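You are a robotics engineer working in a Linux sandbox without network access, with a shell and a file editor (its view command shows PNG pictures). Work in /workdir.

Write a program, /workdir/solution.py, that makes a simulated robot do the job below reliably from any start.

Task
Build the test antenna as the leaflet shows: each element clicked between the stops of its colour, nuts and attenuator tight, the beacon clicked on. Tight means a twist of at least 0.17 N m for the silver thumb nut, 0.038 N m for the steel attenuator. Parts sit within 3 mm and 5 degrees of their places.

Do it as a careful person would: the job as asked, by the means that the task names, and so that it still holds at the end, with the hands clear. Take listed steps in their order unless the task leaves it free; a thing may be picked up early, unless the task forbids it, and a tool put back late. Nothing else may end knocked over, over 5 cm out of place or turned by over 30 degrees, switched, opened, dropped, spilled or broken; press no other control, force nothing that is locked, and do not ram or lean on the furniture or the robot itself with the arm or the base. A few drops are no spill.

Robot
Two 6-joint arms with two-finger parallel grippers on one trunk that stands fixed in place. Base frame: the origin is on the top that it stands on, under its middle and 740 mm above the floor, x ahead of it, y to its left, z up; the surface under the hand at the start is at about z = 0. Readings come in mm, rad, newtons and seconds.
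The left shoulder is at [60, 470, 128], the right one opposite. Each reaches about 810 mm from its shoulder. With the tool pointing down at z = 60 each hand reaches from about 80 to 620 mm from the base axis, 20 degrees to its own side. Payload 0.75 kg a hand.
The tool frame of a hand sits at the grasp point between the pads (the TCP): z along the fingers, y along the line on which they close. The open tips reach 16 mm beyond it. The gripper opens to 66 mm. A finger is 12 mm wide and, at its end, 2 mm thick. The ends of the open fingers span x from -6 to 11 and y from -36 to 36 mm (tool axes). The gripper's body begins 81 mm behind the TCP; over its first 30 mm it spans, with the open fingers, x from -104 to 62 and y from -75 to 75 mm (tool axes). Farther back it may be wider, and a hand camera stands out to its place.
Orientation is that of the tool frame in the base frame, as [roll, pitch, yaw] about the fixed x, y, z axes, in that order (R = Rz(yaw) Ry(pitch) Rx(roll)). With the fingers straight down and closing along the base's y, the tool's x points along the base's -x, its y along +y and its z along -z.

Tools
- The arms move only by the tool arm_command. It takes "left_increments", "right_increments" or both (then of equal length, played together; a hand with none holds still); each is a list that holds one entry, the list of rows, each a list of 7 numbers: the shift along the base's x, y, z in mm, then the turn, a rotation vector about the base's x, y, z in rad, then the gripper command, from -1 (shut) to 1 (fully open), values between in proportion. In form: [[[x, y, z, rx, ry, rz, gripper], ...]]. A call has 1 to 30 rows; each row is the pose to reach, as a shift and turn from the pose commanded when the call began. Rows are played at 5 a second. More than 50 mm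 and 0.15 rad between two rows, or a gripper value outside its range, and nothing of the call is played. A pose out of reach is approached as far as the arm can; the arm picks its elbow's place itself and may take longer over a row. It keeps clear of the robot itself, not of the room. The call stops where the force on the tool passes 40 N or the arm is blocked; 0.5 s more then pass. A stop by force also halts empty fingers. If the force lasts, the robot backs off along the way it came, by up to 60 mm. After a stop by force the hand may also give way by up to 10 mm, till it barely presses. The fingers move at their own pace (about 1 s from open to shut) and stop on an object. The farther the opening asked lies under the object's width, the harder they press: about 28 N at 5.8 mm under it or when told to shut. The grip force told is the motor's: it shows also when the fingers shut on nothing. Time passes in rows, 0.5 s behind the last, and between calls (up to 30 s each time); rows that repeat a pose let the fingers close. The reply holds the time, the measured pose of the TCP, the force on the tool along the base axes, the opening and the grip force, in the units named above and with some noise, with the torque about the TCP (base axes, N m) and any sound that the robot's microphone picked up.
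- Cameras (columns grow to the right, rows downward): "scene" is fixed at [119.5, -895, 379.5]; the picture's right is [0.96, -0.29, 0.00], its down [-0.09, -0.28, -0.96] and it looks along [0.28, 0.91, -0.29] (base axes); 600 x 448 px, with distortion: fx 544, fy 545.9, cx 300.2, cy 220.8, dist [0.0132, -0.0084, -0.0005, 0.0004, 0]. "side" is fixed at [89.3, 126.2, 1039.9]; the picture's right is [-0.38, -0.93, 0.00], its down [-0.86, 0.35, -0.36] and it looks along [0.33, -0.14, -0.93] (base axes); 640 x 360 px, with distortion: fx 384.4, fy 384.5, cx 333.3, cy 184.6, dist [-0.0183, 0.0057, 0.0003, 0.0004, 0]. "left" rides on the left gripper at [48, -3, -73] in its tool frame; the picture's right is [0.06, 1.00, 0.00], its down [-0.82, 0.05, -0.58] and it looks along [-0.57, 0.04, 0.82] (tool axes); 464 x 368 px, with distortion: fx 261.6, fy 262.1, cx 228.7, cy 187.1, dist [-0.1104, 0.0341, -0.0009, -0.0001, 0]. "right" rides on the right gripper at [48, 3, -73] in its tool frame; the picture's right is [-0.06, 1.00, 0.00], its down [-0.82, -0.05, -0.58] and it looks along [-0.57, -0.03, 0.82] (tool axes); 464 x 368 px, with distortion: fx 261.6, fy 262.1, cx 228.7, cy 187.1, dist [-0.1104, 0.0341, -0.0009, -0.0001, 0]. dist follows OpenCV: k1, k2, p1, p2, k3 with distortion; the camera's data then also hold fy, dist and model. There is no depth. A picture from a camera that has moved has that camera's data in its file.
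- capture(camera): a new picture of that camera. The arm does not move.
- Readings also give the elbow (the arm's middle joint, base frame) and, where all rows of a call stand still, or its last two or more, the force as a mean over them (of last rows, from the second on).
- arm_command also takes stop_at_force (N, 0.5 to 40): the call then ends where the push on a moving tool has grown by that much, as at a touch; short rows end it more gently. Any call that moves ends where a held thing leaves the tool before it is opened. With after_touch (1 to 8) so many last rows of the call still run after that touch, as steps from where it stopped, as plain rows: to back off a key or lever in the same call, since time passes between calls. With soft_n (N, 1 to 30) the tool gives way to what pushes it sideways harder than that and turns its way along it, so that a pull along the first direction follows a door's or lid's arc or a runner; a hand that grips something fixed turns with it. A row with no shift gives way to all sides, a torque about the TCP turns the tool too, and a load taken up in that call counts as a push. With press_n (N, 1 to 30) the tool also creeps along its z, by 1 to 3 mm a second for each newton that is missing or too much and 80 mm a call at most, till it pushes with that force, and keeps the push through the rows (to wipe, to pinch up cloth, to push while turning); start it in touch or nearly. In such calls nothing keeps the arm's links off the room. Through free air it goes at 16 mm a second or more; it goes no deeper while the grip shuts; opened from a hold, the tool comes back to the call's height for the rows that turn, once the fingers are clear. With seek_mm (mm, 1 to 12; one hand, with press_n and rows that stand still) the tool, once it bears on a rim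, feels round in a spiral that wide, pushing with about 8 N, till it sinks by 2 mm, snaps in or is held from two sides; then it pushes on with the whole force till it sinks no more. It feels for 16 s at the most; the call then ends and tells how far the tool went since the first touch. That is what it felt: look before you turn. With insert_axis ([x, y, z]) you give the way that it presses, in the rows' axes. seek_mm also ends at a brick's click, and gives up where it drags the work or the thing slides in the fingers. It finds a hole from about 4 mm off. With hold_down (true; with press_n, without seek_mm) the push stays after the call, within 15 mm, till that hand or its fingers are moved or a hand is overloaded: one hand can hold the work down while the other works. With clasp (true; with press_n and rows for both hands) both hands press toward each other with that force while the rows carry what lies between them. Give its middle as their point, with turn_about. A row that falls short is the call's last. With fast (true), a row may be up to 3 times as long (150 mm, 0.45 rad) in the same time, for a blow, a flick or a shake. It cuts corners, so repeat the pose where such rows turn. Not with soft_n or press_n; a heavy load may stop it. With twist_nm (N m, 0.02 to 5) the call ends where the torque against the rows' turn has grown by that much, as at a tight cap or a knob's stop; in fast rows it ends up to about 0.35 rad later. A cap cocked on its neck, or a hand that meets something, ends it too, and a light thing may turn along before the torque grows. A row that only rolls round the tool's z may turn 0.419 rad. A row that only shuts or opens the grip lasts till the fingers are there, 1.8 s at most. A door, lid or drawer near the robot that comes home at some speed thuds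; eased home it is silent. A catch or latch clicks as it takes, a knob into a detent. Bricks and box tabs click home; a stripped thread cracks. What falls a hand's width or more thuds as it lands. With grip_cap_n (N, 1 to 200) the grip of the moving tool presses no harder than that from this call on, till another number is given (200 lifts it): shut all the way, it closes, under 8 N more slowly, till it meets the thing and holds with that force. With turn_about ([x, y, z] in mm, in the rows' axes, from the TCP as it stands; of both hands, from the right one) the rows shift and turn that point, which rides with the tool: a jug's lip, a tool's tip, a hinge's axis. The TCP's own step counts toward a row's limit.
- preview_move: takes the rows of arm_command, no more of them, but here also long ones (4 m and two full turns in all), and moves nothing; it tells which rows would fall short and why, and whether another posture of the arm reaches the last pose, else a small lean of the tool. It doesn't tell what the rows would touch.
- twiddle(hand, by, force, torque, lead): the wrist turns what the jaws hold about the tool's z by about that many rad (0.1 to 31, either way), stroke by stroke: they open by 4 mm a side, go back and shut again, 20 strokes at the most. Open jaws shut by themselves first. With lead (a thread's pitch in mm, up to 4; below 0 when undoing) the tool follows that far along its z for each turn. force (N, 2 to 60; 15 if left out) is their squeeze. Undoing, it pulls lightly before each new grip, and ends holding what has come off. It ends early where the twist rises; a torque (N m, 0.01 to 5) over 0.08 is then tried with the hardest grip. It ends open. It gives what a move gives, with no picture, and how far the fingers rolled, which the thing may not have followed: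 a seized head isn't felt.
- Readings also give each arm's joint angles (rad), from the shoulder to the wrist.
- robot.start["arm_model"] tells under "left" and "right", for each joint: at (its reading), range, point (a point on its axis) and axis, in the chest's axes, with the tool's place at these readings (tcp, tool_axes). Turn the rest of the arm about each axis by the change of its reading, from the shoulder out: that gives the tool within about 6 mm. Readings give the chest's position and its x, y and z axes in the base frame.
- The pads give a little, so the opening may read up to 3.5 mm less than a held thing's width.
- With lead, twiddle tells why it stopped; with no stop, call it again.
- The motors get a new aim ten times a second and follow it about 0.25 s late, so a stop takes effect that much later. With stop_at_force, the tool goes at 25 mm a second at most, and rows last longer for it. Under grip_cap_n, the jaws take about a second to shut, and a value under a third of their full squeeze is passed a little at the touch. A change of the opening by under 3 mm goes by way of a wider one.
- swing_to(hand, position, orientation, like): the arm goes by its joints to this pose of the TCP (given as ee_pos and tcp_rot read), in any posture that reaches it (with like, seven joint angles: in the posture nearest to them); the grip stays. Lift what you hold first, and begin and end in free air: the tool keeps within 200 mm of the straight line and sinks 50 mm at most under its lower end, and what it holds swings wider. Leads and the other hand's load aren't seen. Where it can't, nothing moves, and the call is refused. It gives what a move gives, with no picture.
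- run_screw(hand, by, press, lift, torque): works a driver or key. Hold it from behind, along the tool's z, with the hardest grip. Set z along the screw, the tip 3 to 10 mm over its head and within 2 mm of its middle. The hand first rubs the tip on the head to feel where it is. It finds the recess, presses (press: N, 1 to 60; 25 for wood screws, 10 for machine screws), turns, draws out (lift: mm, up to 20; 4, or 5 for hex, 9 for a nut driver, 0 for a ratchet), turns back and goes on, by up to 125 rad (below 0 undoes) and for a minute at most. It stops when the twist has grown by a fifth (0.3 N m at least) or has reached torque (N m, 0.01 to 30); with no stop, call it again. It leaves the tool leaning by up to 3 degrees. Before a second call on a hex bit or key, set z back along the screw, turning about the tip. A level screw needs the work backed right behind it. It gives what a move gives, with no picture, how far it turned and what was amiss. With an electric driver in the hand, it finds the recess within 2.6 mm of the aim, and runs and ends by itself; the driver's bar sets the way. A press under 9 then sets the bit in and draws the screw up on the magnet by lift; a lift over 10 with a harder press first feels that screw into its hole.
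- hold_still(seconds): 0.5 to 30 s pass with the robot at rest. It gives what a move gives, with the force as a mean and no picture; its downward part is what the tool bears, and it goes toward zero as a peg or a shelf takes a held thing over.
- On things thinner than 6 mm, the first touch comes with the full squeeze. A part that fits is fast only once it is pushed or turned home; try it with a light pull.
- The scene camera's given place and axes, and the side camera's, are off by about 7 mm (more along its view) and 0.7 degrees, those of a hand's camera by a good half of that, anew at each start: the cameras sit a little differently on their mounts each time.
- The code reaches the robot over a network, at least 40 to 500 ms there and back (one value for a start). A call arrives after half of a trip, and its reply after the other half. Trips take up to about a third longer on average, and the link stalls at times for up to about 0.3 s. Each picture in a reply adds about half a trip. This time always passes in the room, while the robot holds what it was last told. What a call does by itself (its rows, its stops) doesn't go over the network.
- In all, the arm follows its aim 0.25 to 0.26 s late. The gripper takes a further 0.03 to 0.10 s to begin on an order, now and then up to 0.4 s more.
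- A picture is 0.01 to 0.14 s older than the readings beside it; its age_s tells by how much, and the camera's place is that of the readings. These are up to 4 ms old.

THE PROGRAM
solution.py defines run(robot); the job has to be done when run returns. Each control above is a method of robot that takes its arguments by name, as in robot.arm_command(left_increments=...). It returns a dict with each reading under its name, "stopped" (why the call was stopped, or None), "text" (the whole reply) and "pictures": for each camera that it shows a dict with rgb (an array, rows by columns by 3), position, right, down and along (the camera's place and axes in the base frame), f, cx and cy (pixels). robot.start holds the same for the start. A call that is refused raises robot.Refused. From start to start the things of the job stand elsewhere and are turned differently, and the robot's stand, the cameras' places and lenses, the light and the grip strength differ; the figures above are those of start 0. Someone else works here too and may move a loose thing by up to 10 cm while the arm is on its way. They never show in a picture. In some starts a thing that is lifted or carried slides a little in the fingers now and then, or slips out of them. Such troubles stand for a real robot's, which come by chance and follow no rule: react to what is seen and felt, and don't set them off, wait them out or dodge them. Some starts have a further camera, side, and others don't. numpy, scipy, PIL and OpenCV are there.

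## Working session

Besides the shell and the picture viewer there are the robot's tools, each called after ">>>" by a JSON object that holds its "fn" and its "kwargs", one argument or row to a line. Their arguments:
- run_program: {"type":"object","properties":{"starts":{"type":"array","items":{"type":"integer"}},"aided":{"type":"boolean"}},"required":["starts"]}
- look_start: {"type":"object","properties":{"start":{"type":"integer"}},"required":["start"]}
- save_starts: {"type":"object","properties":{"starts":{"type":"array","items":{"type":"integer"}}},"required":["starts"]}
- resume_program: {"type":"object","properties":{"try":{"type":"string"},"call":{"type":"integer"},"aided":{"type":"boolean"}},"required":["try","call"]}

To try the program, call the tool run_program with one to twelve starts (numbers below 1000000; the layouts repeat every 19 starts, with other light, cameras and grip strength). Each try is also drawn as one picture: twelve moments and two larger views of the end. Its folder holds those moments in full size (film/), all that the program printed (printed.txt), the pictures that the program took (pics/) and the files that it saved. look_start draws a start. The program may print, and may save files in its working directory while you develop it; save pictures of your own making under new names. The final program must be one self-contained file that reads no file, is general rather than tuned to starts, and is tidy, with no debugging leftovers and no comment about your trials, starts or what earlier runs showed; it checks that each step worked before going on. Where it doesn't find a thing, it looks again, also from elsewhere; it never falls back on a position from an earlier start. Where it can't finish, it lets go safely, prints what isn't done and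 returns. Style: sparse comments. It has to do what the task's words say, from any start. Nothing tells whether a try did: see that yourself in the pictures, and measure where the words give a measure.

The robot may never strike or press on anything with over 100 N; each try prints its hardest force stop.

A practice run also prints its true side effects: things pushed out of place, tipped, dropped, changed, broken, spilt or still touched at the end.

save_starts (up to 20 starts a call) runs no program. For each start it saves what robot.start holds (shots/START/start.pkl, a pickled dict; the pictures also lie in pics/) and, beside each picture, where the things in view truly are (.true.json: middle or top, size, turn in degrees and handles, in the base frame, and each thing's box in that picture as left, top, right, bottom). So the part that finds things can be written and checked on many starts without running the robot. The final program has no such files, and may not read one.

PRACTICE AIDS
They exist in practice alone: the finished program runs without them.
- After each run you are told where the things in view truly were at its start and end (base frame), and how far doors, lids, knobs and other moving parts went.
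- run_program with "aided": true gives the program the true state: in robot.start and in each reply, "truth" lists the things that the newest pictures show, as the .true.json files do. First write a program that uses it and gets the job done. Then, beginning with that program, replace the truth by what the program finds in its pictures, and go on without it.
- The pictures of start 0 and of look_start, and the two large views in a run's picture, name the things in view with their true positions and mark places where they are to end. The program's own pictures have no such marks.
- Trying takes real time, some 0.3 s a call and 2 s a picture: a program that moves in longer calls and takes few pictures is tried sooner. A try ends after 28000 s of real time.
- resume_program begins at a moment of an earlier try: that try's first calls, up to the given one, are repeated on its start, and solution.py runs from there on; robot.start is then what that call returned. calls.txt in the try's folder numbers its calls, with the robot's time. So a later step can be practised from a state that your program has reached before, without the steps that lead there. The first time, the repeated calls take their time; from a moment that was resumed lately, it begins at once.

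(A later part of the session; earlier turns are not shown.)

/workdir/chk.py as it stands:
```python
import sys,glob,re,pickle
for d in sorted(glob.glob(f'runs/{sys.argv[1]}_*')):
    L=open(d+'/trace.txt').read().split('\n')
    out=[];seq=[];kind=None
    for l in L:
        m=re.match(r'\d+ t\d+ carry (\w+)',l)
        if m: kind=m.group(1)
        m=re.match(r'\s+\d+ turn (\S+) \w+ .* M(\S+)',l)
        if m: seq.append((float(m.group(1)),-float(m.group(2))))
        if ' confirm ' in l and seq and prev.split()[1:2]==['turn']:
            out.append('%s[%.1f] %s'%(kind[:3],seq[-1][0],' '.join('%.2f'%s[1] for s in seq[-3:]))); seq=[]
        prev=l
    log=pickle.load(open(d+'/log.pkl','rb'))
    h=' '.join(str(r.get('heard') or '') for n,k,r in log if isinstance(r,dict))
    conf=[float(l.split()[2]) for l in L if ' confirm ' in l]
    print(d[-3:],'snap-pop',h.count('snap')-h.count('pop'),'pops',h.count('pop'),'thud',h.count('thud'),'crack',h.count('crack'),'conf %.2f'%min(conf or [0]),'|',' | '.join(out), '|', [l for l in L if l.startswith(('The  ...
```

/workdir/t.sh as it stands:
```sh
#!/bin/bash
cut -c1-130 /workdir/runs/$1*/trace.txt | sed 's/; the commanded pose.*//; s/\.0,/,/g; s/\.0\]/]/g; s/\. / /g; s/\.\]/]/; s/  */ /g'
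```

>>> {"fn": "run_program", "kwargs": {
  "starts": [252,256,260,261,262,264,265,249,263,283,284,268]
}}

```text
start 252: the program ran to its end; ended at 1418 s after 737 calls; force stops 0; side effects: none; picture: runs/046_start252/film.png
truly, at the start (base frame, mm): aluminium boom middle [273.0, -10.0, 24.0], turned -90.0 degrees; black post middle [626.0, 288.0, 23.0], turned -82.0 degrees; cream bush middle [472.0, 168.0, 14.0], turned -106.0 degrees; black post middle [466.0, -300.0, 31.0], turned 178.0 degrees; cream bush middle [150.0, -213.0, 6.0], turned 148.0 degrees; silver thumb nut middle [312.0, 144.0, 15.0], turned -1.0 degrees; silver thumb nut middle [305.0, -256.0, 15.0], turned 76.0 degrees; black reflector middle [177.0, -287.0, 16.0], turned -173.0 degrees; white dipole middle [499.0, 260.0, 20.0], turned -13.0 degrees; brown director middle [389.0, -351.0, 24.0], turned 36.0 degrees; red director middle [190.0, 338.0, 16.0], turned -171.0 degrees; orange director middle [496.0, -124.0, 16.0], turned -168.0 degrees; yellow director middle [185.0, 208.0, 16.0], turned -39.0 degrees; green director middle [166.0, -154.0, 16.0], turned 165.0 degrees; blue director middle [240.0, 293.0, 24.0], turned -106.0 degrees; purple director middle [182.0, 126.0, 16.0], turned 167.0 degrees
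truly, at the end (base frame, mm): aluminium boom middle [365.0, -10.0, 89.0], turned -90.0 degrees; black post middle [366.0, 165.0, 45.0], turned -6.0 degrees; cream bush middle [366.0, 165.0, 74.0], turned -169.0 degrees; black post middle [365.0, -186.0, 45.0], turned 176.0 degrees; cream bush middle [365.0, -187.0, 74.0], turned -137.0 degrees; silver thumb nut middle [366.0, 166.0, 102.0], turned -155.0 degrees; silver thumb nut middle [365.0, -186.0, 102.0], turned 65.0 degrees; black reflector middle [365.0, 128.0, 102.0], turned -90.0 degrees; white dipole middle [365.0, 92.0, 105.0], turned 90.0 degrees; brown director middle [365.0, 54.0, 102.0], turned 90.0 degrees; red director middle [365.0, 20.0, 102.0], turned 91.0 degrees; orange director middle [365.0, -14.0, 102.0], turned -89.0 degrees; yellow director middle [365.0, -48.0, 102.0], turned -89.0 degrees; green director middle [365.0, -82.0, 102.0], turned -89.0 degrees; blue director middle [364.0, -116.0, 102.0], turned 89.0 degrees; purple director middle [364.0, -150.0, 102.0], turned 90.0 degrees
The antenna is built.
END real 2264 calls 737 t1418 cpu 173

start 256: the program ran to its end; ended at 1382 s after 814 calls; force stops 0; side effects: none; picture: runs/046_start256/film.png
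truly, at the start (base frame, mm): aluminium boom middle [273.0, 40.0, 24.0], turned -90.0 degrees; black post middle [65.0, 266.0, 23.0], turned -78.0 degrees; cream bush middle [179.0, 72.0, 6.0], turned 116.0 degrees; black post middle [142.0, -125.0, 23.0], turned -91.0 degrees; cream bush middle [416.0, -325.0, 14.0], turned -87.0 degrees; silver thumb nut middle [306.0, 122.0, 15.0], turned 176.0 degrees; silver thumb nut middle [295.0, -196.0, 15.0], turned -90.0 degrees; black reflector middle [484.0, -255.0, 24.0], turned -24.0 degrees; white dipole middle [440.0, 330.0, 28.0], turned -171.0 degrees; brown director middle [211.0, -71.0, 20.0], turned -97.0 degrees; red director middle [491.0, 230.0, 20.0], turned -89.0 degrees; orange director middle [477.0, 53.0, 24.0], turned -18.0 degrees; yellow director middle [518.0, 342.0, 16.0], turned 95.0 degrees; green director middle [445.0, -139.0, 24.0], turned 75.0 degrees; blue director middle [176.0, 258.0, 16.0], turned 150.0 degrees; purple director middle [240.0, 220.0, 24.0], turned 171.0 degrees
truly, at the end (base frame, mm): aluminium boom middle [366.0, 39.0, 89.0], turned -90.0 degrees; black post middle [365.0, 216.0, 45.0], turned -33.0 degrees; cream bush middle [365.0, 216.0, 74.0], turned 147.0 degrees; black post middle [365.0, -136.0, 45.0], turned 135.0 degrees; cream bush middle [365.0, -136.0, 74.0], turned 123.0 degrees; silver thumb nut middle [366.0, 216.0, 102.0], turned -61.0 degrees; silver thumb nut middle [365.0, -136.0, 102.0], turned 146.0 degrees; black reflector middle [366.0, 177.0, 102.0], turned -91.0 degrees; white dipole middle [366.0, 141.0, 105.0], turned -90.0 degrees; brown director middle [366.0, 103.0, 102.0], turned 90.0 degrees; red director middle [366.0, 69.0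, 102.0], turned -89.0 degrees; orange director middle [366.0, 35.0, 102.0], turned 88.0 degrees; yellow director middle [366.0, 1.0, 102.0], turned -89.0 degrees; green director middle [365.0, -33.0, 102.0], turned 90.0 degrees; blue director middle [365.0, -67.0, 102.0], turned -90.0 degrees; purple director middle [365.0, -101.0, 102.0], turned 90.0 degrees
The antenna is built.
END real 2344 calls 814 t1382 cpu 179

start 260: the program ran to its end; ended at 1499 s after 811 calls; force stops 0; side effects: none; picture: runs/046_start260/film.png
truly, at the start (base frame, mm): aluminium boom middle [273.0, 40.0, 24.0], turned -90.0 degrees; black post middle [572.0, 295.0, 23.0], turned -163.0 degrees; cream bush middle [547.0, 366.0, 6.0], turned 8.0 degrees; black post middle [172.0, -264.0, 23.0], turned -14.0 degrees; cream bush middle [145.0, -313.0, 6.0], turned 93.0 degrees; silver thumb nut middle [311.0, 266.0, 15.0], turned 59.0 degrees; silver thumb nut middle [295.0, -196.0, 15.0], turned -90.0 degrees; black reflector middle [410.0, -255.0, 24.0], turned -34.0 degrees; white dipole middle [436.0, 201.0, 28.0], turned 173.0 degrees; brown director middle [328.0, -236.0, 24.0], turned 107.0 degrees; red director middle [226.0, 295.0, 24.0], turned 170.0 degrees; orange director middle [549.0, -211.0, 16.0], turned -71.0 degrees; yellow director middle [289.0, 400.0, 24.0], turned 127.0 degrees; green director middle [438.0, -113.0, 24.0], turned -46.0 degrees; blue director middle [306.0, 324.0, 24.0], turned -4.0 degrees; purple director middle [170.0, 151.0, 16.0], turned -158.0 degrees
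truly, at the end (base frame, mm): aluminium boom middle [366.0, 39.0, 89.0], turned -90.0 degrees; black post middle [366.0, 215.0, 45.0], turned -74.0 degrees; cream bush middle [366.0, 215.0, 74.0], turned -38.0 degrees; black post middle [365.0, -137.0, 45.0], turned 92.0 degrees; cream bush middle [365.0, -137.0, 74.0], turned -178.0 degrees; silver thumb nut middle [366.0, 215.0, 102.0], turned 100.0 degrees; silver thumb nut middle [365.0, -137.0, 102.0], turned 141.0 degrees; black reflector middle [366.0, 177.0, 102.0], turned -89.0 degrees; white dipole middle [366.0, 141.0, 105.0], turned 90.0 degrees; brown director middle [366.0, 103.0, 102.0], turned 88.0 degrees; red director middle [366.0, 69.0, 102.0], turned 89.0 degrees; orange director middle [366.0, 35.0, 102.0], turned -89.0 degrees; yellow director middle [366.0, 1.0, 102.0], turned -89.0 degrees; green director middle [365.0, -33.0, 102.0], turned 89.0 degrees; blue director middle [365.0, -67.0, 102.0], turned 91.0 degrees; purple director middle [365.0, -101.0, 102.0], turned 90.0 degrees
The antenna is built.
END real 2478 calls 811 t1499 cpu 209

start 261: the program ran to its end; ended at 1502 s after 825 calls; force stops 0; side effects: none; picture: runs/046_start261/film.png
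truly, at the start (base frame, mm): aluminium boom middle [273.0, 40.0, 24.0], turned -90.0 degrees; black post middle [86.0, 152.0, 23.0], turned 31.0 degrees; cream bush middle [183.0, 233.0, 6.0], turned -82.0 degrees; black post middle [234.0, -91.0, 31.0], turned 53.0 degrees; cream bush middle [185.0, -272.0, 6.0], turned 42.0 degrees; silver thumb nut middle [283.0, 262.0, 15.0], turned -3.0 degrees; silver thumb nut middle [295.0, -196.0, 15.0], turned -90.0 degrees; black reflector middle [450.0, -126.0, 24.0], turned -164.0 degrees; white dipole middle [553.0, 310.0, 20.0], turned -19.0 degrees; brown director middle [193.0, 56.0, 16.0], turned -60.0 degrees; red director middle [188.0, 143.0, 16.0], turned -7.0 degrees; orange director middle [401.0, -227.0, 24.0], turned -178.0 degrees; yellow director middle [470.0, 268.0, 24.0], turned 23.0 degrees; green director middle [348.0, -242.0, 24.0], turned 103.0 degrees; blue director middle [389.0, 287.0, 24.0], turned 49.0 degrees; purple director middle [447.0, 176.0, 24.0], turned 119.0 degrees
truly, at the end (base frame, mm): aluminium boom middle [366.0, 39.0, 89.0], turned -90.0 degrees; black post middle [366.0, 215.0, 45.0], turned -165.0 degrees; cream bush middle [365.0, 215.0, 74.0], turned 38.0 degrees; black post middle [366.0, -136.0, 45.0], turned 8.0 degrees; cream bush middle [365.0, -136.0, 74.0], turned -99.0 degrees; silver thumb nut middle [366.0, 216.0, 102.0], turned 34.0 degrees; silver thumb nut middle [365.0, -136.0, 102.0], turned 124.0 degrees; black reflector middle [366.0, 177.0, 102.0], turned -91.0 degrees; white dipole middle [366.0, 141.0, 105.0], turned -90.0 degrees; brown director middle [366.0, 103.0, 102.0], turned -92.0 degrees; red director middle [366.0, 69.0, 102.0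], turned -91.0 degrees; orange director middle [366.0, 35.0, 102.0], turned -89.0 degrees; yellow director middle [366.0, 1.0, 102.0], turned -91.0 degrees; green director middle [366.0, -33.0, 102.0], turned -89.0 degrees; blue director middle [366.0, -67.0, 102.0], turned 88.0 degrees; purple director middle [366.0, -101.0, 102.0], turned -89.0 degrees
The antenna is built.
END real 2713 calls 825 t1502 cpu 279

start 262: the program ran to its end; ended at 1474 s after 792 calls; force stops 0; side effects: none; picture: runs/046_start262/film.png
truly, at the start (base frame, mm): aluminium boom middle [197.0, -125.0, 14.0], turned 80.0 degrees; black post middle [556.0, 215.0, 23.0], turned -175.0 degrees; cream bush middle [163.0, 159.0, 6.0], turned -69.0 degrees; black post middle [291.0, -159.0, 31.0], turned 129.0 degrees; cream bush middle [493.0, 11.0, 11.0], turned -102.0 degrees; silver thumb nut middle [295.0, 176.0, 15.0], turned -90.0 degrees; silver thumb nut middle [295.0, -296.0, 15.0], turned -90.0 degrees; black reflector middle [529.0, -403.0, 16.0], turned -170.0 degrees; white dipole middle [455.0, 260.0, 29.0], turned 0.0 degrees; brown director middle [254.0, -362.0, 24.0], turned 74.0 degrees; red director middle [505.0, 278.0, 16.0], turned 135.0 degrees; orange director middle [466.0, -237.0, 24.0], turned 64.0 degrees; yellow director middle [468.0, 82.0, 24.0], turned 108.0 degrees; green director middle [335.0, -380.0, 25.0], turned 0.0 degrees; blue director middle [213.0, 173.0, 19.0], turned 37.0 degrees; purple director middle [173.0, 250.0, 16.0], turned -178.0 degrees
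truly, at the end (base frame, mm): aluminium boom middle [365.0, -61.0, 89.0], turned -90.0 degrees; black post middle [365.0, 115.0, 45.0], turned 154.0 degrees; cream bush middle [365.0, 116.0, 74.0], turned -158.0 degrees; black post middle [364.0, -237.0, 45.0], turned 99.0 degrees; cream bush middle [364.0, -236.0, 74.0], turned -179.0 degrees; silver thumb nut middle [365.0, 116.0, 102.0], turned 133.0 degrees; silver thumb nut middle [365.0, -236.0, 102.0], turned -47.0 degrees; black reflector middle [366.0, 77.0, 102.0], turned 90.0 degrees; white dipole middle [365.0, 41.0, 105.0], turned 89.0 degrees; brown director middle [365.0, 3.0, 102.0], turned -90.0 degrees; red director middle [365.0, -31.0, 102.0], turned 90.0 degrees; orange director middle [365.0, -65.0, 102.0], turned 90.0 degrees; yellow director middle [365.0, -99.0, 102.0], turned -90.0 degrees; green director middle [365.0, -133.0, 102.0], turned -92.0 degrees; blue director middle [365.0, -167.0, 102.0], turned -89.0 degrees; purple director middle [365.0, -201.0, 102.0], turned -88.0 degrees
The antenna is built.
END real 2384 calls 792 t1474 cpu 205

start 264: the program ran to its end; ended at 1351 s after 732 calls; force stops 0; side effects: none; picture: runs/046_start264/film.png
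truly, at the start (base frame, mm): aluminium boom middle [273.0, -110.0, 24.0], turned -90.0 degrees; black post middle [116.0, -3.0, 23.0], turned -67.0 degrees; cream bush middle [231.0, 128.0, 14.0], turned 38.0 degrees; black post middle [463.0, -230.0, 31.0], turned -47.0 degrees; cream bush middle [394.0, -350.0, 14.0], turned 0.0 degrees; silver thumb nut middle [295.0, 126.0, 15.0], turned -90.0 degrees; silver thumb nut middle [305.0, -340.0, 16.0], turned 56.0 degrees; black reflector middle [463.0, -397.0, 24.0], turned -171.0 degrees; white dipole middle [549.0, 211.0, 20.0], turned 44.0 degrees; brown director middle [436.0, -288.0, 24.0], turned 28.0 degrees; red director middle [473.0, -36.0, 24.0], turned 5.0 degrees; orange director middle [219.0, -419.0, 19.0], turned -107.0 degrees; yellow director middle [457.0, 40.0, 24.0], turned 96.0 degrees; green director middle [526.0, -449.0, 16.0], turned 118.0 degrees; blue director middle [343.0, 179.0, 24.0], turned 95.0 degrees; purple director middle [192.0, -62.0, 16.0], turned 58.0 degrees
truly, at the end (base frame, mm): aluminium boom middle [365.0, -109.0, 89.0], turned -90.0 degrees; black post middle [365.0, 66.0, 45.0], turned -23.0 degrees; cream bush middle [366.0, 66.0, 74.0], turned -162.0 degrees; black post middle [365.0, -285.0, 45.0], turned 58.0 degrees; cream bush middle [365.0, -286.0, 74.0], turned 47.0 degrees; silver thumb nut middle [365.0, 66.0, 102.0], turned 30.0 degrees; silver thumb nut middle [366.0, -286.0, 102.0], turned 24.0 degrees; black reflector middle [365.0, 29.0, 102.0], turned -89.0 degrees; white dipole middle [365.0, -7.0, 105.0], turned 90.0 degrees; brown director middle [365.0, -45.0, 102.0], turned -89.0 degrees; red director middle [365.0, -79.0, 102.0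], turned -90.0 degrees; orange director middle [365.0, -113.0, 102.0], turned 90.0 degrees; yellow director middle [365.0, -147.0, 102.0], turned -88.0 degrees; green director middle [365.0, -181.0, 102.0], turned 89.0 degrees; blue director middle [365.0, -215.0, 102.0], turned -88.0 degrees; purple director middle [365.0, -249.0, 102.0], turned -88.0 degrees
The antenna is built.
END real 2282 calls 732 t1351 cpu 157

start 265: the program ran to its end; ended at 1376 s after 810 calls; force stops 0; side effects: none; picture: runs/046_start265/film.png
truly, at the start (base frame, mm): aluminium boom middle [188.0, -63.0, 14.0], turned 100.0 degrees; black post middle [456.0, -15.0, 31.0], turned -134.0 degrees; cream bush middle [293.0, 64.0, 14.0], turned 123.0 degrees; black post middle [262.0, -183.0, 31.0], turned 122.0 degrees; cream bush middle [281.0, -255.0, 14.0], turned -91.0 degrees; silver thumb nut middle [295.0, 126.0, 15.0], turned -90.0 degrees; silver thumb nut middle [295.0, -346.0, 15.0], turned -90.0 degrees; black reflector middle [182.0, -330.0, 16.0], turned -20.0 degrees; white dipole middle [438.0, 138.0, 28.0], turned 114.0 degrees; brown director middle [368.0, -396.0, 24.0], turned -63.0 degrees; red director middle [534.0, 142.0, 16.0], turned -65.0 degrees; orange director middle [239.0, -334.0, 24.0], turned -120.0 degrees; yellow director middle [176.0, 216.0, 16.0], turned 79.0 degrees; green director middle [240.0, -448.0, 24.0], turned 4.0 degrees; blue director middle [293.0, -81.0, 24.0], turned -72.0 degrees; purple director middle [304.0, 175.0, 24.0], turned -128.0 degrees
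truly, at the end (base frame, mm): aluminium boom middle [364.0, -111.0, 89.0], turned -90.0 degrees; black post middle [365.0, 66.0, 45.0], turned -98.0 degrees; cream bush middle [365.0, 66.0, 74.0], turned -141.0 degrees; black post middle [365.0, -286.0, 45.0], turned 99.0 degrees; cream bush middle [365.0, -286.0, 74.0], turned -171.0 degrees; silver thumb nut middle [365.0, 66.0, 102.0], turned 19.0 degrees; silver thumb nut middle [365.0, -286.0, 102.0], turned -78.0 degrees; black reflector middle [364.0, 27.0, 102.0], turned 90.0 degrees; white dipole middle [364.0, -9.0, 105.0], turned 89.0 degrees; brown director middle [364.0, -47.0, 102.0], turned 88.0 degrees; red director middle [364.0, -81.0, 102.0], turned -91.0 degrees; orange director middle [364.0, -115.0, 102.0], turned 89.0 degrees; yellow director middle [364.0, -149.0, 102.0], turned -89.0 degrees; green director middle [364.0, -183.0, 102.0], turned -89.0 degrees; blue director middle [364.0, -217.0, 102.0], turned -89.0 degrees; purple director middle [364.0, -251.0, 102.0], turned 91.0 degrees
The antenna is built.
END real 2452 calls 810 t1376 cpu 270

start 249: the program ran to its end; ended at 1341 s after 757 calls; force stops 0; side effects: none; picture: runs/046_start249/film.png
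truly, at the start (base frame, mm): aluminium boom middle [273.0, -110.0, 24.0], turned -90.0 degrees; black post middle [168.0, 3.0, 23.0], turned 12.0 degrees; cream bush middle [113.0, -44.0, 6.0], turned -111.0 degrees; black post middle [382.0, -352.0, 31.0], turned 122.0 degrees; cream bush middle [131.0, -154.0, 6.0], turned -127.0 degrees; silver thumb nut middle [306.0, 114.0, 15.0], turned -136.0 degrees; silver thumb nut middle [295.0, -346.0, 15.0], turned -90.0 degrees; black reflector middle [434.0, -460.0, 24.0], turned 66.0 degrees; white dipole middle [196.0, 234.0, 20.0], turned -22.0 degrees; brown director middle [499.0, -278.0, 20.0], turned -82.0 degrees; red director middle [529.0, 154.0, 16.0], turned 10.0 degrees; orange director middle [500.0, -397.0, 16.0], turned -176.0 degrees; yellow director middle [194.0, 143.0, 16.0], turned 7.0 degrees; green director middle [236.0, -424.0, 24.0], turned 1.0 degrees; blue director middle [359.0, 253.0, 24.0], turned -115.0 degrees; purple director middle [240.0, 126.0, 24.0], turned 34.0 degrees
truly, at the end (base frame, mm): aluminium boom middle [365.0, -110.0, 89.0], turned -90.0 degrees; black post middle [365.0, 66.0, 45.0], turned -81.0 degrees; cream bush middle [365.0, 66.0, 74.0], turned -66.0 degrees; black post middle [365.0, -286.0, 45.0], turned 141.0 degrees; cream bush middle [365.0, -286.0, 74.0], turned -173.0 degrees; silver thumb nut middle [365.0, 66.0, 102.0], turned -16.0 degrees; silver thumb nut middle [365.0, -286.0, 102.0], turned -88.0 degrees; black reflector middle [365.0, 28.0, 102.0], turned 90.0 degrees; white dipole middle [365.0, -8.0, 105.0], turned -90.0 degrees; brown director middle [365.0, -46.0, 102.0], turned -90.0 degrees; red director middle [365.0, -80.0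, 102.0], turned -89.0 degrees; orange director middle [365.0, -114.0, 102.0], turned 92.0 degrees; yellow director middle [365.0, -148.0, 102.0], turned -91.0 degrees; green director middle [365.0, -182.0, 102.0], turned -90.0 degrees; blue director middle [365.0, -216.0, 102.0], turned -90.0 degrees; purple director middle [365.0, -250.0, 102.0], turned -92.0 degrees
The antenna is built.
END real 2266 calls 757 t1341 cpu 167

start 263: the program ran to its end; ended at 1579 s after 812 calls; force stops 0; side effects: none; picture: runs/046_start263/film.png
truly, at the start (base frame, mm): aluminium boom middle [273.0, -110.0, 24.0], turned -90.0 degrees; black post middle [145.0, 77.0, 23.0], turned -45.0 degrees; cream bush middle [466.0, 175.0, 14.0], turned -1.0 degrees; black post middle [306.0, -259.0, 31.0], turned -10.0 degrees; cream bush middle [498.0, -228.0, 6.0], turned -5.0 degrees; silver thumb nut middle [295.0, 126.0, 15.0], turned -90.0 degrees; silver thumb nut middle [304.0, -327.0, 15.0], turned 178.0 degrees; black reflector middle [493.0, -319.0, 19.0], turned 19.0 degrees; white dipole middle [500.0, 117.0, 22.0], turned 83.0 degrees; brown director middle [438.0, -396.0, 24.0], turned -18.0 degrees; red director middle [527.0, 234.0, 16.0], turned 89.0 degrees; orange director middle [235.0, -268.0, 24.0], turned -7.0 degrees; yellow director middle [490.0, 33.0, 19.0], turned 34.0 degrees; green director middle [219.0, -417.0, 19.0], turned 88.0 degrees; blue director middle [218.0, 34.0, 19.0], turned -14.0 degrees; purple director middle [167.0, -108.0, 16.0], turned 155.0 degrees
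truly, at the end (base frame, mm): aluminium boom middle [365.0, -109.0, 89.0], turned -90.0 degrees; black post middle [365.0, 65.0, 45.0], turned 104.0 degrees; cream bush middle [366.0, 66.0, 74.0], turned 64.0 degrees; black post middle [364.0, -286.0, 45.0], turned -25.0 degrees; cream bush middle [364.0, -286.0, 74.0], turned -156.0 degrees; silver thumb nut middle [365.0, 66.0, 102.0], turned 19.0 degrees; silver thumb nut middle [365.0, -286.0, 102.0], turned 171.0 degrees; black reflector middle [365.0, 29.0, 102.0], turned 91.0 degrees; white dipole middle [365.0, -7.0, 105.0], turned 90.0 degrees; brown director middle [365.0, -45.0, 102.0], turned 91.0 degrees; red director middle [365.0, -79.0, 102.0], turned -89.0 degrees; orange director middle [365.0, -113.0, 102.0], turned -92.0 degrees; yellow director middle [364.0, -147.0, 102.0], turned -92.0 degrees; green director middle [364.0, -181.0, 102.0], turned -90.0 degrees; blue director middle [364.0, -215.0, 102.0], turned -88.0 degrees; purple director middle [364.0, -249.0, 102.0], turned 88.0 degrees
The antenna is built.
END real 2478 calls 812 t1579 cpu 151

start 283: the program ran to its end; ended at 1298 s after 770 calls; force stops 0; side effects: none; picture: runs/046_start283/film.png
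truly, at the start (base frame, mm): aluminium boom middle [273.0, -110.0, 24.0], turned -90.0 degrees; black post middle [116.0, -3.0, 23.0], turned -67.0 degrees; cream bush middle [231.0, 128.0, 14.0], turned 38.0 degrees; black post middle [463.0, -230.0, 31.0], turned -47.0 degrees; cream bush middle [394.0, -350.0, 14.0], turned 0.0 degrees; silver thumb nut middle [295.0, 126.0, 15.0], turned -90.0 degrees; silver thumb nut middle [305.0, -340.0, 16.0], turned 56.0 degrees; black reflector middle [463.0, -397.0, 24.0], turned -171.0 degrees; white dipole middle [549.0, 211.0, 20.0], turned 44.0 degrees; brown director middle [436.0, -288.0, 24.0], turned 28.0 degrees; red director middle [473.0, -36.0, 24.0], turned 5.0 degrees; orange director middle [219.0, -419.0, 19.0], turned -107.0 degrees; yellow director middle [457.0, 40.0, 24.0], turned 96.0 degrees; green director middle [526.0, -449.0, 16.0], turned 118.0 degrees; blue director middle [343.0, 179.0, 24.0], turned 95.0 degrees; purple director middle [192.0, -62.0, 16.0], turned 58.0 degrees
truly, at the end (base frame, mm): aluminium boom middle [364.0, -111.0, 89.0], turned -90.0 degrees; black post middle [365.0, 66.0, 45.0], turned -23.0 degrees; cream bush middle [366.0, 65.0, 74.0], turned 174.0 degrees; black post middle [364.0, -286.0, 45.0], turned 52.0 degrees; cream bush middle [364.0, -287.0, 74.0], turned 54.0 degrees; silver thumb nut middle [366.0, 66.0, 102.0], turned 36.0 degrees; silver thumb nut middle [365.0, -286.0, 102.0], turned 83.0 degrees; black reflector middle [365.0, 27.0, 102.0], turned -90.0 degrees; white dipole middle [365.0, -9.0, 105.0], turned 90.0 degrees; brown director middle [364.0, -47.0, 102.0], turned -90.0 degrees; red director middle [364.0, -81.0, 102.0],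 turned -89.0 degrees; orange director middle [364.0, -115.0, 102.0], turned 90.0 degrees; yellow director middle [364.0, -149.0, 102.0], turned 88.0 degrees; green director middle [364.0, -183.0, 102.0], turned 90.0 degrees; blue director middle [364.0, -217.0, 102.0], turned 91.0 degrees; purple director middle [364.0, -251.0, 102.0], turned -89.0 degrees
The antenna is built.
END real 2269 calls 770 t1298 cpu 162

start 284: the program ran to its end; ended at 1890 s after 875 calls; force stops 0; side effects: none; picture: runs/046_start284/film.png
truly, at the start (base frame, mm): aluminium boom middle [188.0, -63.0, 14.0], turned 100.0 degrees; black post middle [456.0, -15.0, 31.0], turned -134.0 degrees; cream bush middle [293.0, 64.0, 14.0], turned 123.0 degrees; black post middle [262.0, -183.0, 31.0], turned 122.0 degrees; cream bush middle [281.0, -255.0, 14.0], turned -91.0 degrees; silver thumb nut middle [295.0, 126.0, 15.0], turned -90.0 degrees; silver thumb nut middle [295.0, -346.0, 15.0], turned -90.0 degrees; black reflector middle [182.0, -330.0, 16.0], turned -20.0 degrees; white dipole middle [438.0, 138.0, 28.0], turned 114.0 degrees; brown director middle [368.0, -396.0, 24.0], turned -63.0 degrees; red director middle [534.0, 142.0, 16.0], turned -65.0 degrees; orange director middle [239.0, -334.0, 24.0], turned -120.0 degrees; yellow director middle [176.0, 216.0, 16.0], turned 79.0 degrees; green director middle [240.0, -448.0, 24.0], turned 4.0 degrees; blue director middle [293.0, -81.0, 24.0], turned -72.0 degrees; purple director middle [304.0, 175.0, 24.0], turned -128.0 degrees
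truly, at the end (base frame, mm): aluminium boom middle [365.0, -111.0, 89.0], turned -90.0 degrees; black post middle [366.0, 65.0, 45.0], turned 133.0 degrees; cream bush middle [365.0, 65.0, 74.0], turned -146.0 degrees; black post middle [365.0, -286.0, 45.0], turned 94.0 degrees; cream bush middle [364.0, -286.0, 74.0], turned 177.0 degrees; silver thumb nut middle [365.0, 66.0, 102.0], turned 13.0 degrees; silver thumb nut middle [365.0, -286.0, 102.0], turned -47.0 degrees; black reflector middle [366.0, 27.0, 102.0], turned 90.0 degrees; white dipole middle [365.0, -9.0, 105.0], turned 89.0 degrees; brown director middle [365.0, -47.0, 102.0], turned 91.0 degrees; red director middle [365.0, -81.0, 102.0], turned 91.0 degrees; orange director middle [365.0, -115.0, 102.0], turned 90.0 degrees; yellow director middle [365.0, -149.0, 102.0], turned -92.0 degrees; green director middle [365.0, -183.0, 102.0], turned -92.0 degrees; blue director middle [365.0, -217.0, 102.0], turned -90.0 degrees; purple director middle [365.0, -251.0, 102.0], turned -89.0 degrees
Not done: beacon
END real 2891 calls 875 t1890 cpu 289

start 268: the program ran to its end; ended at 1359 s after 690 calls; force stops 0; side effects: none; picture: runs/046_start268/film.png
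truly, at the start (base frame, mm): aluminium boom middle [273.0, -110.0, 24.0], turned -90.0 degrees; black post middle [168.0, 3.0, 23.0], turned 12.0 degrees; cream bush middle [113.0, -44.0, 6.0], turned -111.0 degrees; black post middle [382.0, -352.0, 31.0], turned 122.0 degrees; cream bush middle [131.0, -154.0, 6.0], turned -127.0 degrees; silver thumb nut middle [306.0, 114.0, 15.0], turned -136.0 degrees; silver thumb nut middle [295.0, -346.0, 15.0], turned -90.0 degrees; black reflector middle [434.0, -460.0, 24.0], turned 66.0 degrees; white dipole middle [196.0, 234.0, 20.0], turned -22.0 degrees; brown director middle [499.0, -278.0, 20.0], turned -82.0 degrees; red director middle [529.0, 154.0, 16.0], turned 10.0 degrees; orange director middle [500.0, -397.0, 16.0], turned -176.0 degrees; yellow director middle [194.0, 143.0, 16.0], turned 7.0 degrees; green director middle [236.0, -424.0, 24.0], turned 1.0 degrees; blue director middle [359.0, 253.0, 24.0], turned -115.0 degrees; purple director middle [240.0, 126.0, 24.0], turned 34.0 degrees
truly, at the end (base frame, mm): aluminium boom middle [365.0, -110.0, 89.0], turned -90.0 degrees; black post middle [366.0, 66.0, 45.0], turned 44.0 degrees; cream bush middle [366.0, 67.0, 74.0], turned -66.0 degrees; black post middle [364.0, -285.0, 45.0], turned 145.0 degrees; cream bush middle [365.0, -286.0, 74.0], turned -173.0 degrees; silver thumb nut middle [366.0, 66.0, 102.0], turned -69.0 degrees; silver thumb nut middle [365.0, -286.0, 102.0], turned -57.0 degrees; black reflector middle [365.0, 28.0, 102.0], turned 91.0 degrees; white dipole middle [365.0, -8.0, 105.0], turned -90.0 degrees; brown director middle [365.0, -46.0, 102.0], turned -90.0 degrees; red director middle [365.0, -80.0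, 102.0], turned 90.0 degrees; orange director middle [365.0, -114.0, 102.0], turned 91.0 degrees; yellow director middle [365.0, -148.0, 102.0], turned -89.0 degrees; green director middle [365.0, -182.0, 102.0], turned -89.0 degrees; blue director middle [365.0, -216.0, 102.0], turned 91.0 degrees; purple director middle [364.0, -250.0, 102.0], turned -91.0 degrees
The antenna is built.
END real 2220 calls 690 t1359 cpu 153
```

```bash
cd /workdir; python3 chk.py 046; for d in runs/046_start*; do echo == $d $(tail -1 $d/trace.txt); grep -h "Trouble\|thud\|crack" $d/trace.txt | grep -v "came loose" | cut -c1-110 | head -8; done
```

```text
249 snap-pop 10 pops 1 thud 0 crack 0 conf 0.72 | nut[0.1] 0.22 0.31 0.34 | nut[-0.4] 0.17 0.26 0.33 | att[0.4] 0.07 0.13 0.15 | ['The antenna is built.']
252 snap-pop 10 pops 0 thud 0 crack 0 conf 0.68 | nut[-0.3] 0.18 0.23 0.28 | nut[-0.1] 0.20 0.30 0.33 | att[0.6] 0.06 0.13 0.12 | ['The antenna is built.']
256 snap-pop 10 pops 1 thud 1 crack 0 conf 0.76 | nut[-1.2] 0.21 0.35 0.39 | nut[-0.7] -0.12 0.22 0.31 | att[0.4] 0.06 0.11 0.10 | ['The antenna is built.']
260 snap-pop 10 pops 1 thud 0 crack 0 conf 0.70 | nut[-1.5] 0.19 0.29 0.37 | nut[0.2] 0.18 0.26 0.29 | att[0.4] 0.04 0.18 0.16 | ['The antenna is built.']
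261 snap-pop 10 pops 0 thud 0 crack 0 conf 0.74 | nut[-6.6] 0.19 0.22 0.27 | nut[0.0] 0.17 0.31 0.42 | att[0.6] 0.09 0.09 0.21 | ['The antenna is built.']
262 snap-pop 10 pops 3 thud 0 crack 0 conf 0.76 | nut[0.3] 0.17 0.22 0.29 | nut[-0.6] 0.19 0.31 0.29 | att[0.7] -0.02 0.10 0.13 | ['The antenna is built.']
263 snap-pop 10 pops 4 thud 0 crack 0 conf 0.72 | nut[-0.1] 0.19 0.22 0.31 | nut[-1.3] 0.18 0.24 0.33 | att[0.6] 0.06 0.11 0.10 | ['The antenna is built.']
264 snap-pop 10 pops 2 thud 0 crack 0 conf 0.70 | nut[-0.1] 0.16 0.24 0.31 | nut[-1.8] 0.13 0.36 0.43 | att[0.3] 0.07 0.14 0.10 | ['The antenna is built.']
265 snap-pop 10 pops 2 thud 0 crack 0 conf 0.79 | nut[-0.1] 0.18 0.26 0.28 | nut[-0.2] 0.18 0.26 0.34 | att[-0.3] 0.03 0.15 0.10 | ['The antenna is built.']
268 snap-pop 10 pops 2 thud 0 crack 0 conf 0.72 | nut[-0.8] 0.20 0.22 0.32 | nut[0.2] 0.20 0.25 0.35 | att[0.7] 0.04 0.09 0.10 | ['The antenna is built.']
283 snap-pop 10 pops 1 thud 0 crack 0 conf 0.66 | nut[0.0] 0.19 0.23 0.29 | nut[-1.1] 0.19 0.35 0.42 | att[0.6] 0.07 0.11 0.22 | ['The antenna is built.']
284 snap-pop 9 pops 3 thud 0 crack 0 conf 0.69 | nut[-0.2] 0.21 0.31 0.41 | nut[-0.4] 0.14 0.26 0.35 | att[0.8] 0.03 0.13 0.14 | ['Not done: beacon']
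== runs/046_start249 END real 2266 calls 757 t1341 cpu 167
== runs/046_start252 END real 2264 calls 737 t1418 cpu 173
Trouble: the bush is no longer where it was
== runs/046_start256 END real 2344 calls 814 t1382 cpu 179
   HEARD 205 thud
  208 centred 0.5,0.1,0.6 F 1,-1,4 M0.09 q2.80 g 34.4 thud
Trouble: the fingers didn't shut on the nut as they should
  232 grip 0.3,-0.2,0.1 F 0,-1,-1 M0.03 q1.43 g 23.8 thud
  236 over 0.3,0.0,13.6 F 7,-7,-0 M0.04 q-0.06 g 23.8 thud
Trouble: the hand fell short of its aim
== runs/046_start260 END real 2478 calls 811 t1499 cpu 209
Trouble: no hand can take the bush
== runs/046_start261 END real 2713 calls 825 t1502 cpu 279
== runs/046_start262 END real 2384 calls 792 t1474 cpu 205
== runs/046_start263 END real 2478 calls 812 t1579 cpu 151
== runs/046_start264 END real 2282 calls 732 t1351 cpu 157
== runs/046_start265 END real 2452 calls 810 t1376 cpu 270
Trouble: the hand fell short of its aim
== runs/046_start268 END real 2220 calls 690 t1359 cpu 153
== runs/046_start283 END real 2269 calls 770 t1298 cpu 162
== runs/046_start284 END real 2891 calls 875 t1890 cpu 289
Trouble: the beacon is no longer where it was
Trouble: the beacon is no longer where it was
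Trouble: the beacon is no longer where it was
Trouble: the beacon is no longer where it was
Trouble: the beacon is no longer where it was
Trouble: the beacon is no longer where it was
```

```bash
cd /workdir && ./t.sh 046_start284 | grep -n "beacon" | head -4;  ./t.sh 046_start284 | tail -32; echo; ./t.sh 046_start256 | grep -B9 -A12 "HEARD 205"; ./t.sh 046_start256 | grep -B3 -A3 "fell short"; ./t.sh 046_start265 | grep -B3 -A3 "fell short"; ./t.sh 046_start260 | grep -B2 -A3 "no hand"; ./t.sh 046_start260 | grep "found bush"
```

```text
17: 49 found beacon 0.76 [447 -45 8] T0
324:769 t1548 carry beacon True right p12 c1.2/0.9 o18 [446 -45 28] [366 102 166.]
326:Trouble: the beacon is no longer where it was
327: 785 found beacon 0.82 [427 24 17] T84
785 t1588 carry beacon False right p110 c6.5/1.1 o20 [423 47 17] [156 -76 8.]
 787 sight 0.63 -0.7,-0.2,-0.1 r -2.4,0.4,-0.4
 789 sight 0.50 -0.4,1,0.3 r 0.8,0.7,0.6
 791 grip 1,0.2,1.5 F -6,-4,0 M0.00 q-1.47 g 20.3 
 795 hold 0.69 -0,-0.1,0.1 r 0,5.1,0.0
 797 down 0.2,0.9,-0.5 F 1,-1,8 M-0.01 q-2.23 g 20.4 
 800 sight 0.63 2.3,0.9,0.3 r 0.2,-1,0.4
800 t1637 carry beacon True right p35 c3.9/3.5 o18 [160 -75 9] [367 102 168.]
 803 sight 0.43 1.9,-0.4,-0.0 r -0.4,-1.2,-2.3
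Trouble: the beacon is no longer where it was
 816 found beacon 0.73 [181 -79 11] T90
816 t1692 carry beacon True right p35 c3.7/3.5 o18 [160 -74 10] [367 102 168.]
 818 sight 0.60 3.2,-1.1,0.1 r 0.2,0.5,0.6
 820 sight 0.19 -0.9,1,-0.7 r -0,-0.2,0.3
Trouble: the beacon is no longer where it was
 832 found beacon 0.80 [183 -79 11] T91
832 t1746 carry beacon True right p35 c4.2/3.5 o18 [161 -74 9] [367 102 168.]
 835 sight 0.54 7.9,-3,0.0 r -0.2,-0.6,-3.2
 837 sight 0.18 -1.6,0.4,-0.0 r 0.1,1.1,2.4
Trouble: the beacon is no longer where it was
 850 found beacon 0.79 [181 -79 12] T88
850 t1799 carry beacon True right p35 c3.2/3.5 o18 [159 -75 11] [367 102 168.]
 852 sight 0.53 -1.2,0.2,-0.5 r -0.2,-1.4,0.0
 854 sight 0.29 -0,0.9,-0.6 r 0,0.1,0.6
Trouble: the beacon is no longer where it was
 867 found beacon 0.70 [182 -80 9] T84
867 t1850 carry beacon True right p35 c3.1/3.5 o18 [161 -74 10] [367 102 168.]
 871 sight 0.58 1.2,-0.9,0.2 r -0.9,-4.5,2.9
 873 sight 0.18 -0.4,0.2,0.0 r -0.7,-4,-0.3
Trouble: the beacon is no longer where it was
Not done: beacon
END real 2891 calls 875 t1890 cpu 289

187 t335 carry nut True left p0 c1.1/0.9 o18 [303 82 12] [363 178 99.]
 189 sight 0.83 -0.5,0.4,0.1 r 0.1,-0,0.0
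 191 sight 0.84 -0.2,0,0.7 r -0,-0.2,0.0
 194 grip -0.1,0.4,0.0 F -1,0,1 M-0.00 q0.99 g 23.7 
 197 hold 0.86 0.5,0.1,-0.6 r 1.1,1.3,0.0
 197 aim 0.64 -0.3,0,0.0 r 0,0,-0.0
 201 over 0,0.2,12.5 F 7,-6,0 M0.02 q-0.04 g 23.7 
 202 lower 8 1,-1.1,9.7 F -0,-1,3 M-0.04 q-0.05 g 23.7 
 204 bear 5 1,-1,8.6 F -4,4,5 M-0.01 q-0.04 g 23.7 
 HEARD 205 thud
 208 centred 0.5,0.1,0.6 F 1,-1,4 M0.09 q2.80 g 34.4 thud
Trouble: the fingers didn't shut on the nut as they should
 215 in place 0.14 [365 176 94] T2
 224 found nut 0.78 [460 158 8] T0
224 t396 carry nut True left p0 c1.3/0.9 o18 [458 156 12] [363 178 99.]
 227 sight 0.83 -0.4,0.2,0.4 r 0.2,-0.1,0.0
 229 sight 0.86 0.1,-0.4,0.6 r 0.2,-0.2,-0.0
 232 grip 0.3,-0.2,0.1 F 0,-1,-1 M0.03 q1.43 g 23.8 thud
 235 hold 0.86 0,0.1,-0.3 r 0.5,2.3,0.0
 235 aim 0.59 -0.3,0.4,-0.0 r 0,-0,0.0
 236 over 0.3,0,13.6 F 7,-7,-0 M0.04 q-0.06 g 23.8 thud
 237 lower 8 -0.1,0.2,6.9 F 0,1,11 M0.02 q-0.05 g 23.5 
 784 turn 0.4 False -0.2,-1.8,16.1 F -6,8,3 M-0.10 q-1.09 g 12.5 
 788 confirm 0.79 -0.2,-0.5,1.5 r -0.4,-0.3,0.0
788 t1340 carry beacon True left p24 c3.9/1.9 o18 [450 -61 29] [366 102 167.]
Trouble: the hand fell short of its aim
790 t1349 carry beacon True left p24 c3.9/1.9 o18 [450 -61 29] [366 102 167.]
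 792 sight 0.63 0,-0.2,0.4 r 0,-0.1,-0.0
 794 sight 0.64 -0.1,0.7,0.5 r -0.1,-0.1,0.0
 754 turn 0.3 False 2.1,1.8,10.8 F 5,8,17 M-0.05 q0.28 g 12.6 
 755 turn 0.2 False 2.8,1.8,10.8 F -6,-12,2 M-0.15 q0.42 g 12.7 
 756 turn 0.0 False 3.4,1.7,9.5 F 5,6,14 M-0.03 q0.56 g 12.7 
Trouble: the hand fell short of its aim
 766 sight 0.69 -0,0.3,-1.3 r -0.1,-0.2,0.0
 773 centred 0,-0.1,-1.0 F 7,10,4 M-0.01 q-0.74 g 23.7 
 776 turn -0.1 False 0.2,0.8,13.5 F -3,-6,6 M-0.15 q-0.60 g 12.4 
 138 lower -0 0,0.4,0.4 F 1,1,9 M-0.01 q1.69 g 22.9 
 141 confirm 0.94 -0.6,0.1,-0.2 r 1.6,-0.9,0.0
Trouble: no hand can take the bush
 149 found bush 0.86 [ 145 -354 0] T0
149 t304 carry bush True right p12 c1.9/1.1 o18 [ 145 -355 4] [ 366 -176 72.]
 151 sight 0.79 -0.2,0.6,-0.4 r 0.1,-0.1,-0.0
 48 found bush 0.86 [ 146 -354 -3] T0
 48 found bush 0.79 [547 326 0] T0
 149 found bush 0.86 [ 145 -354 0] T0
```

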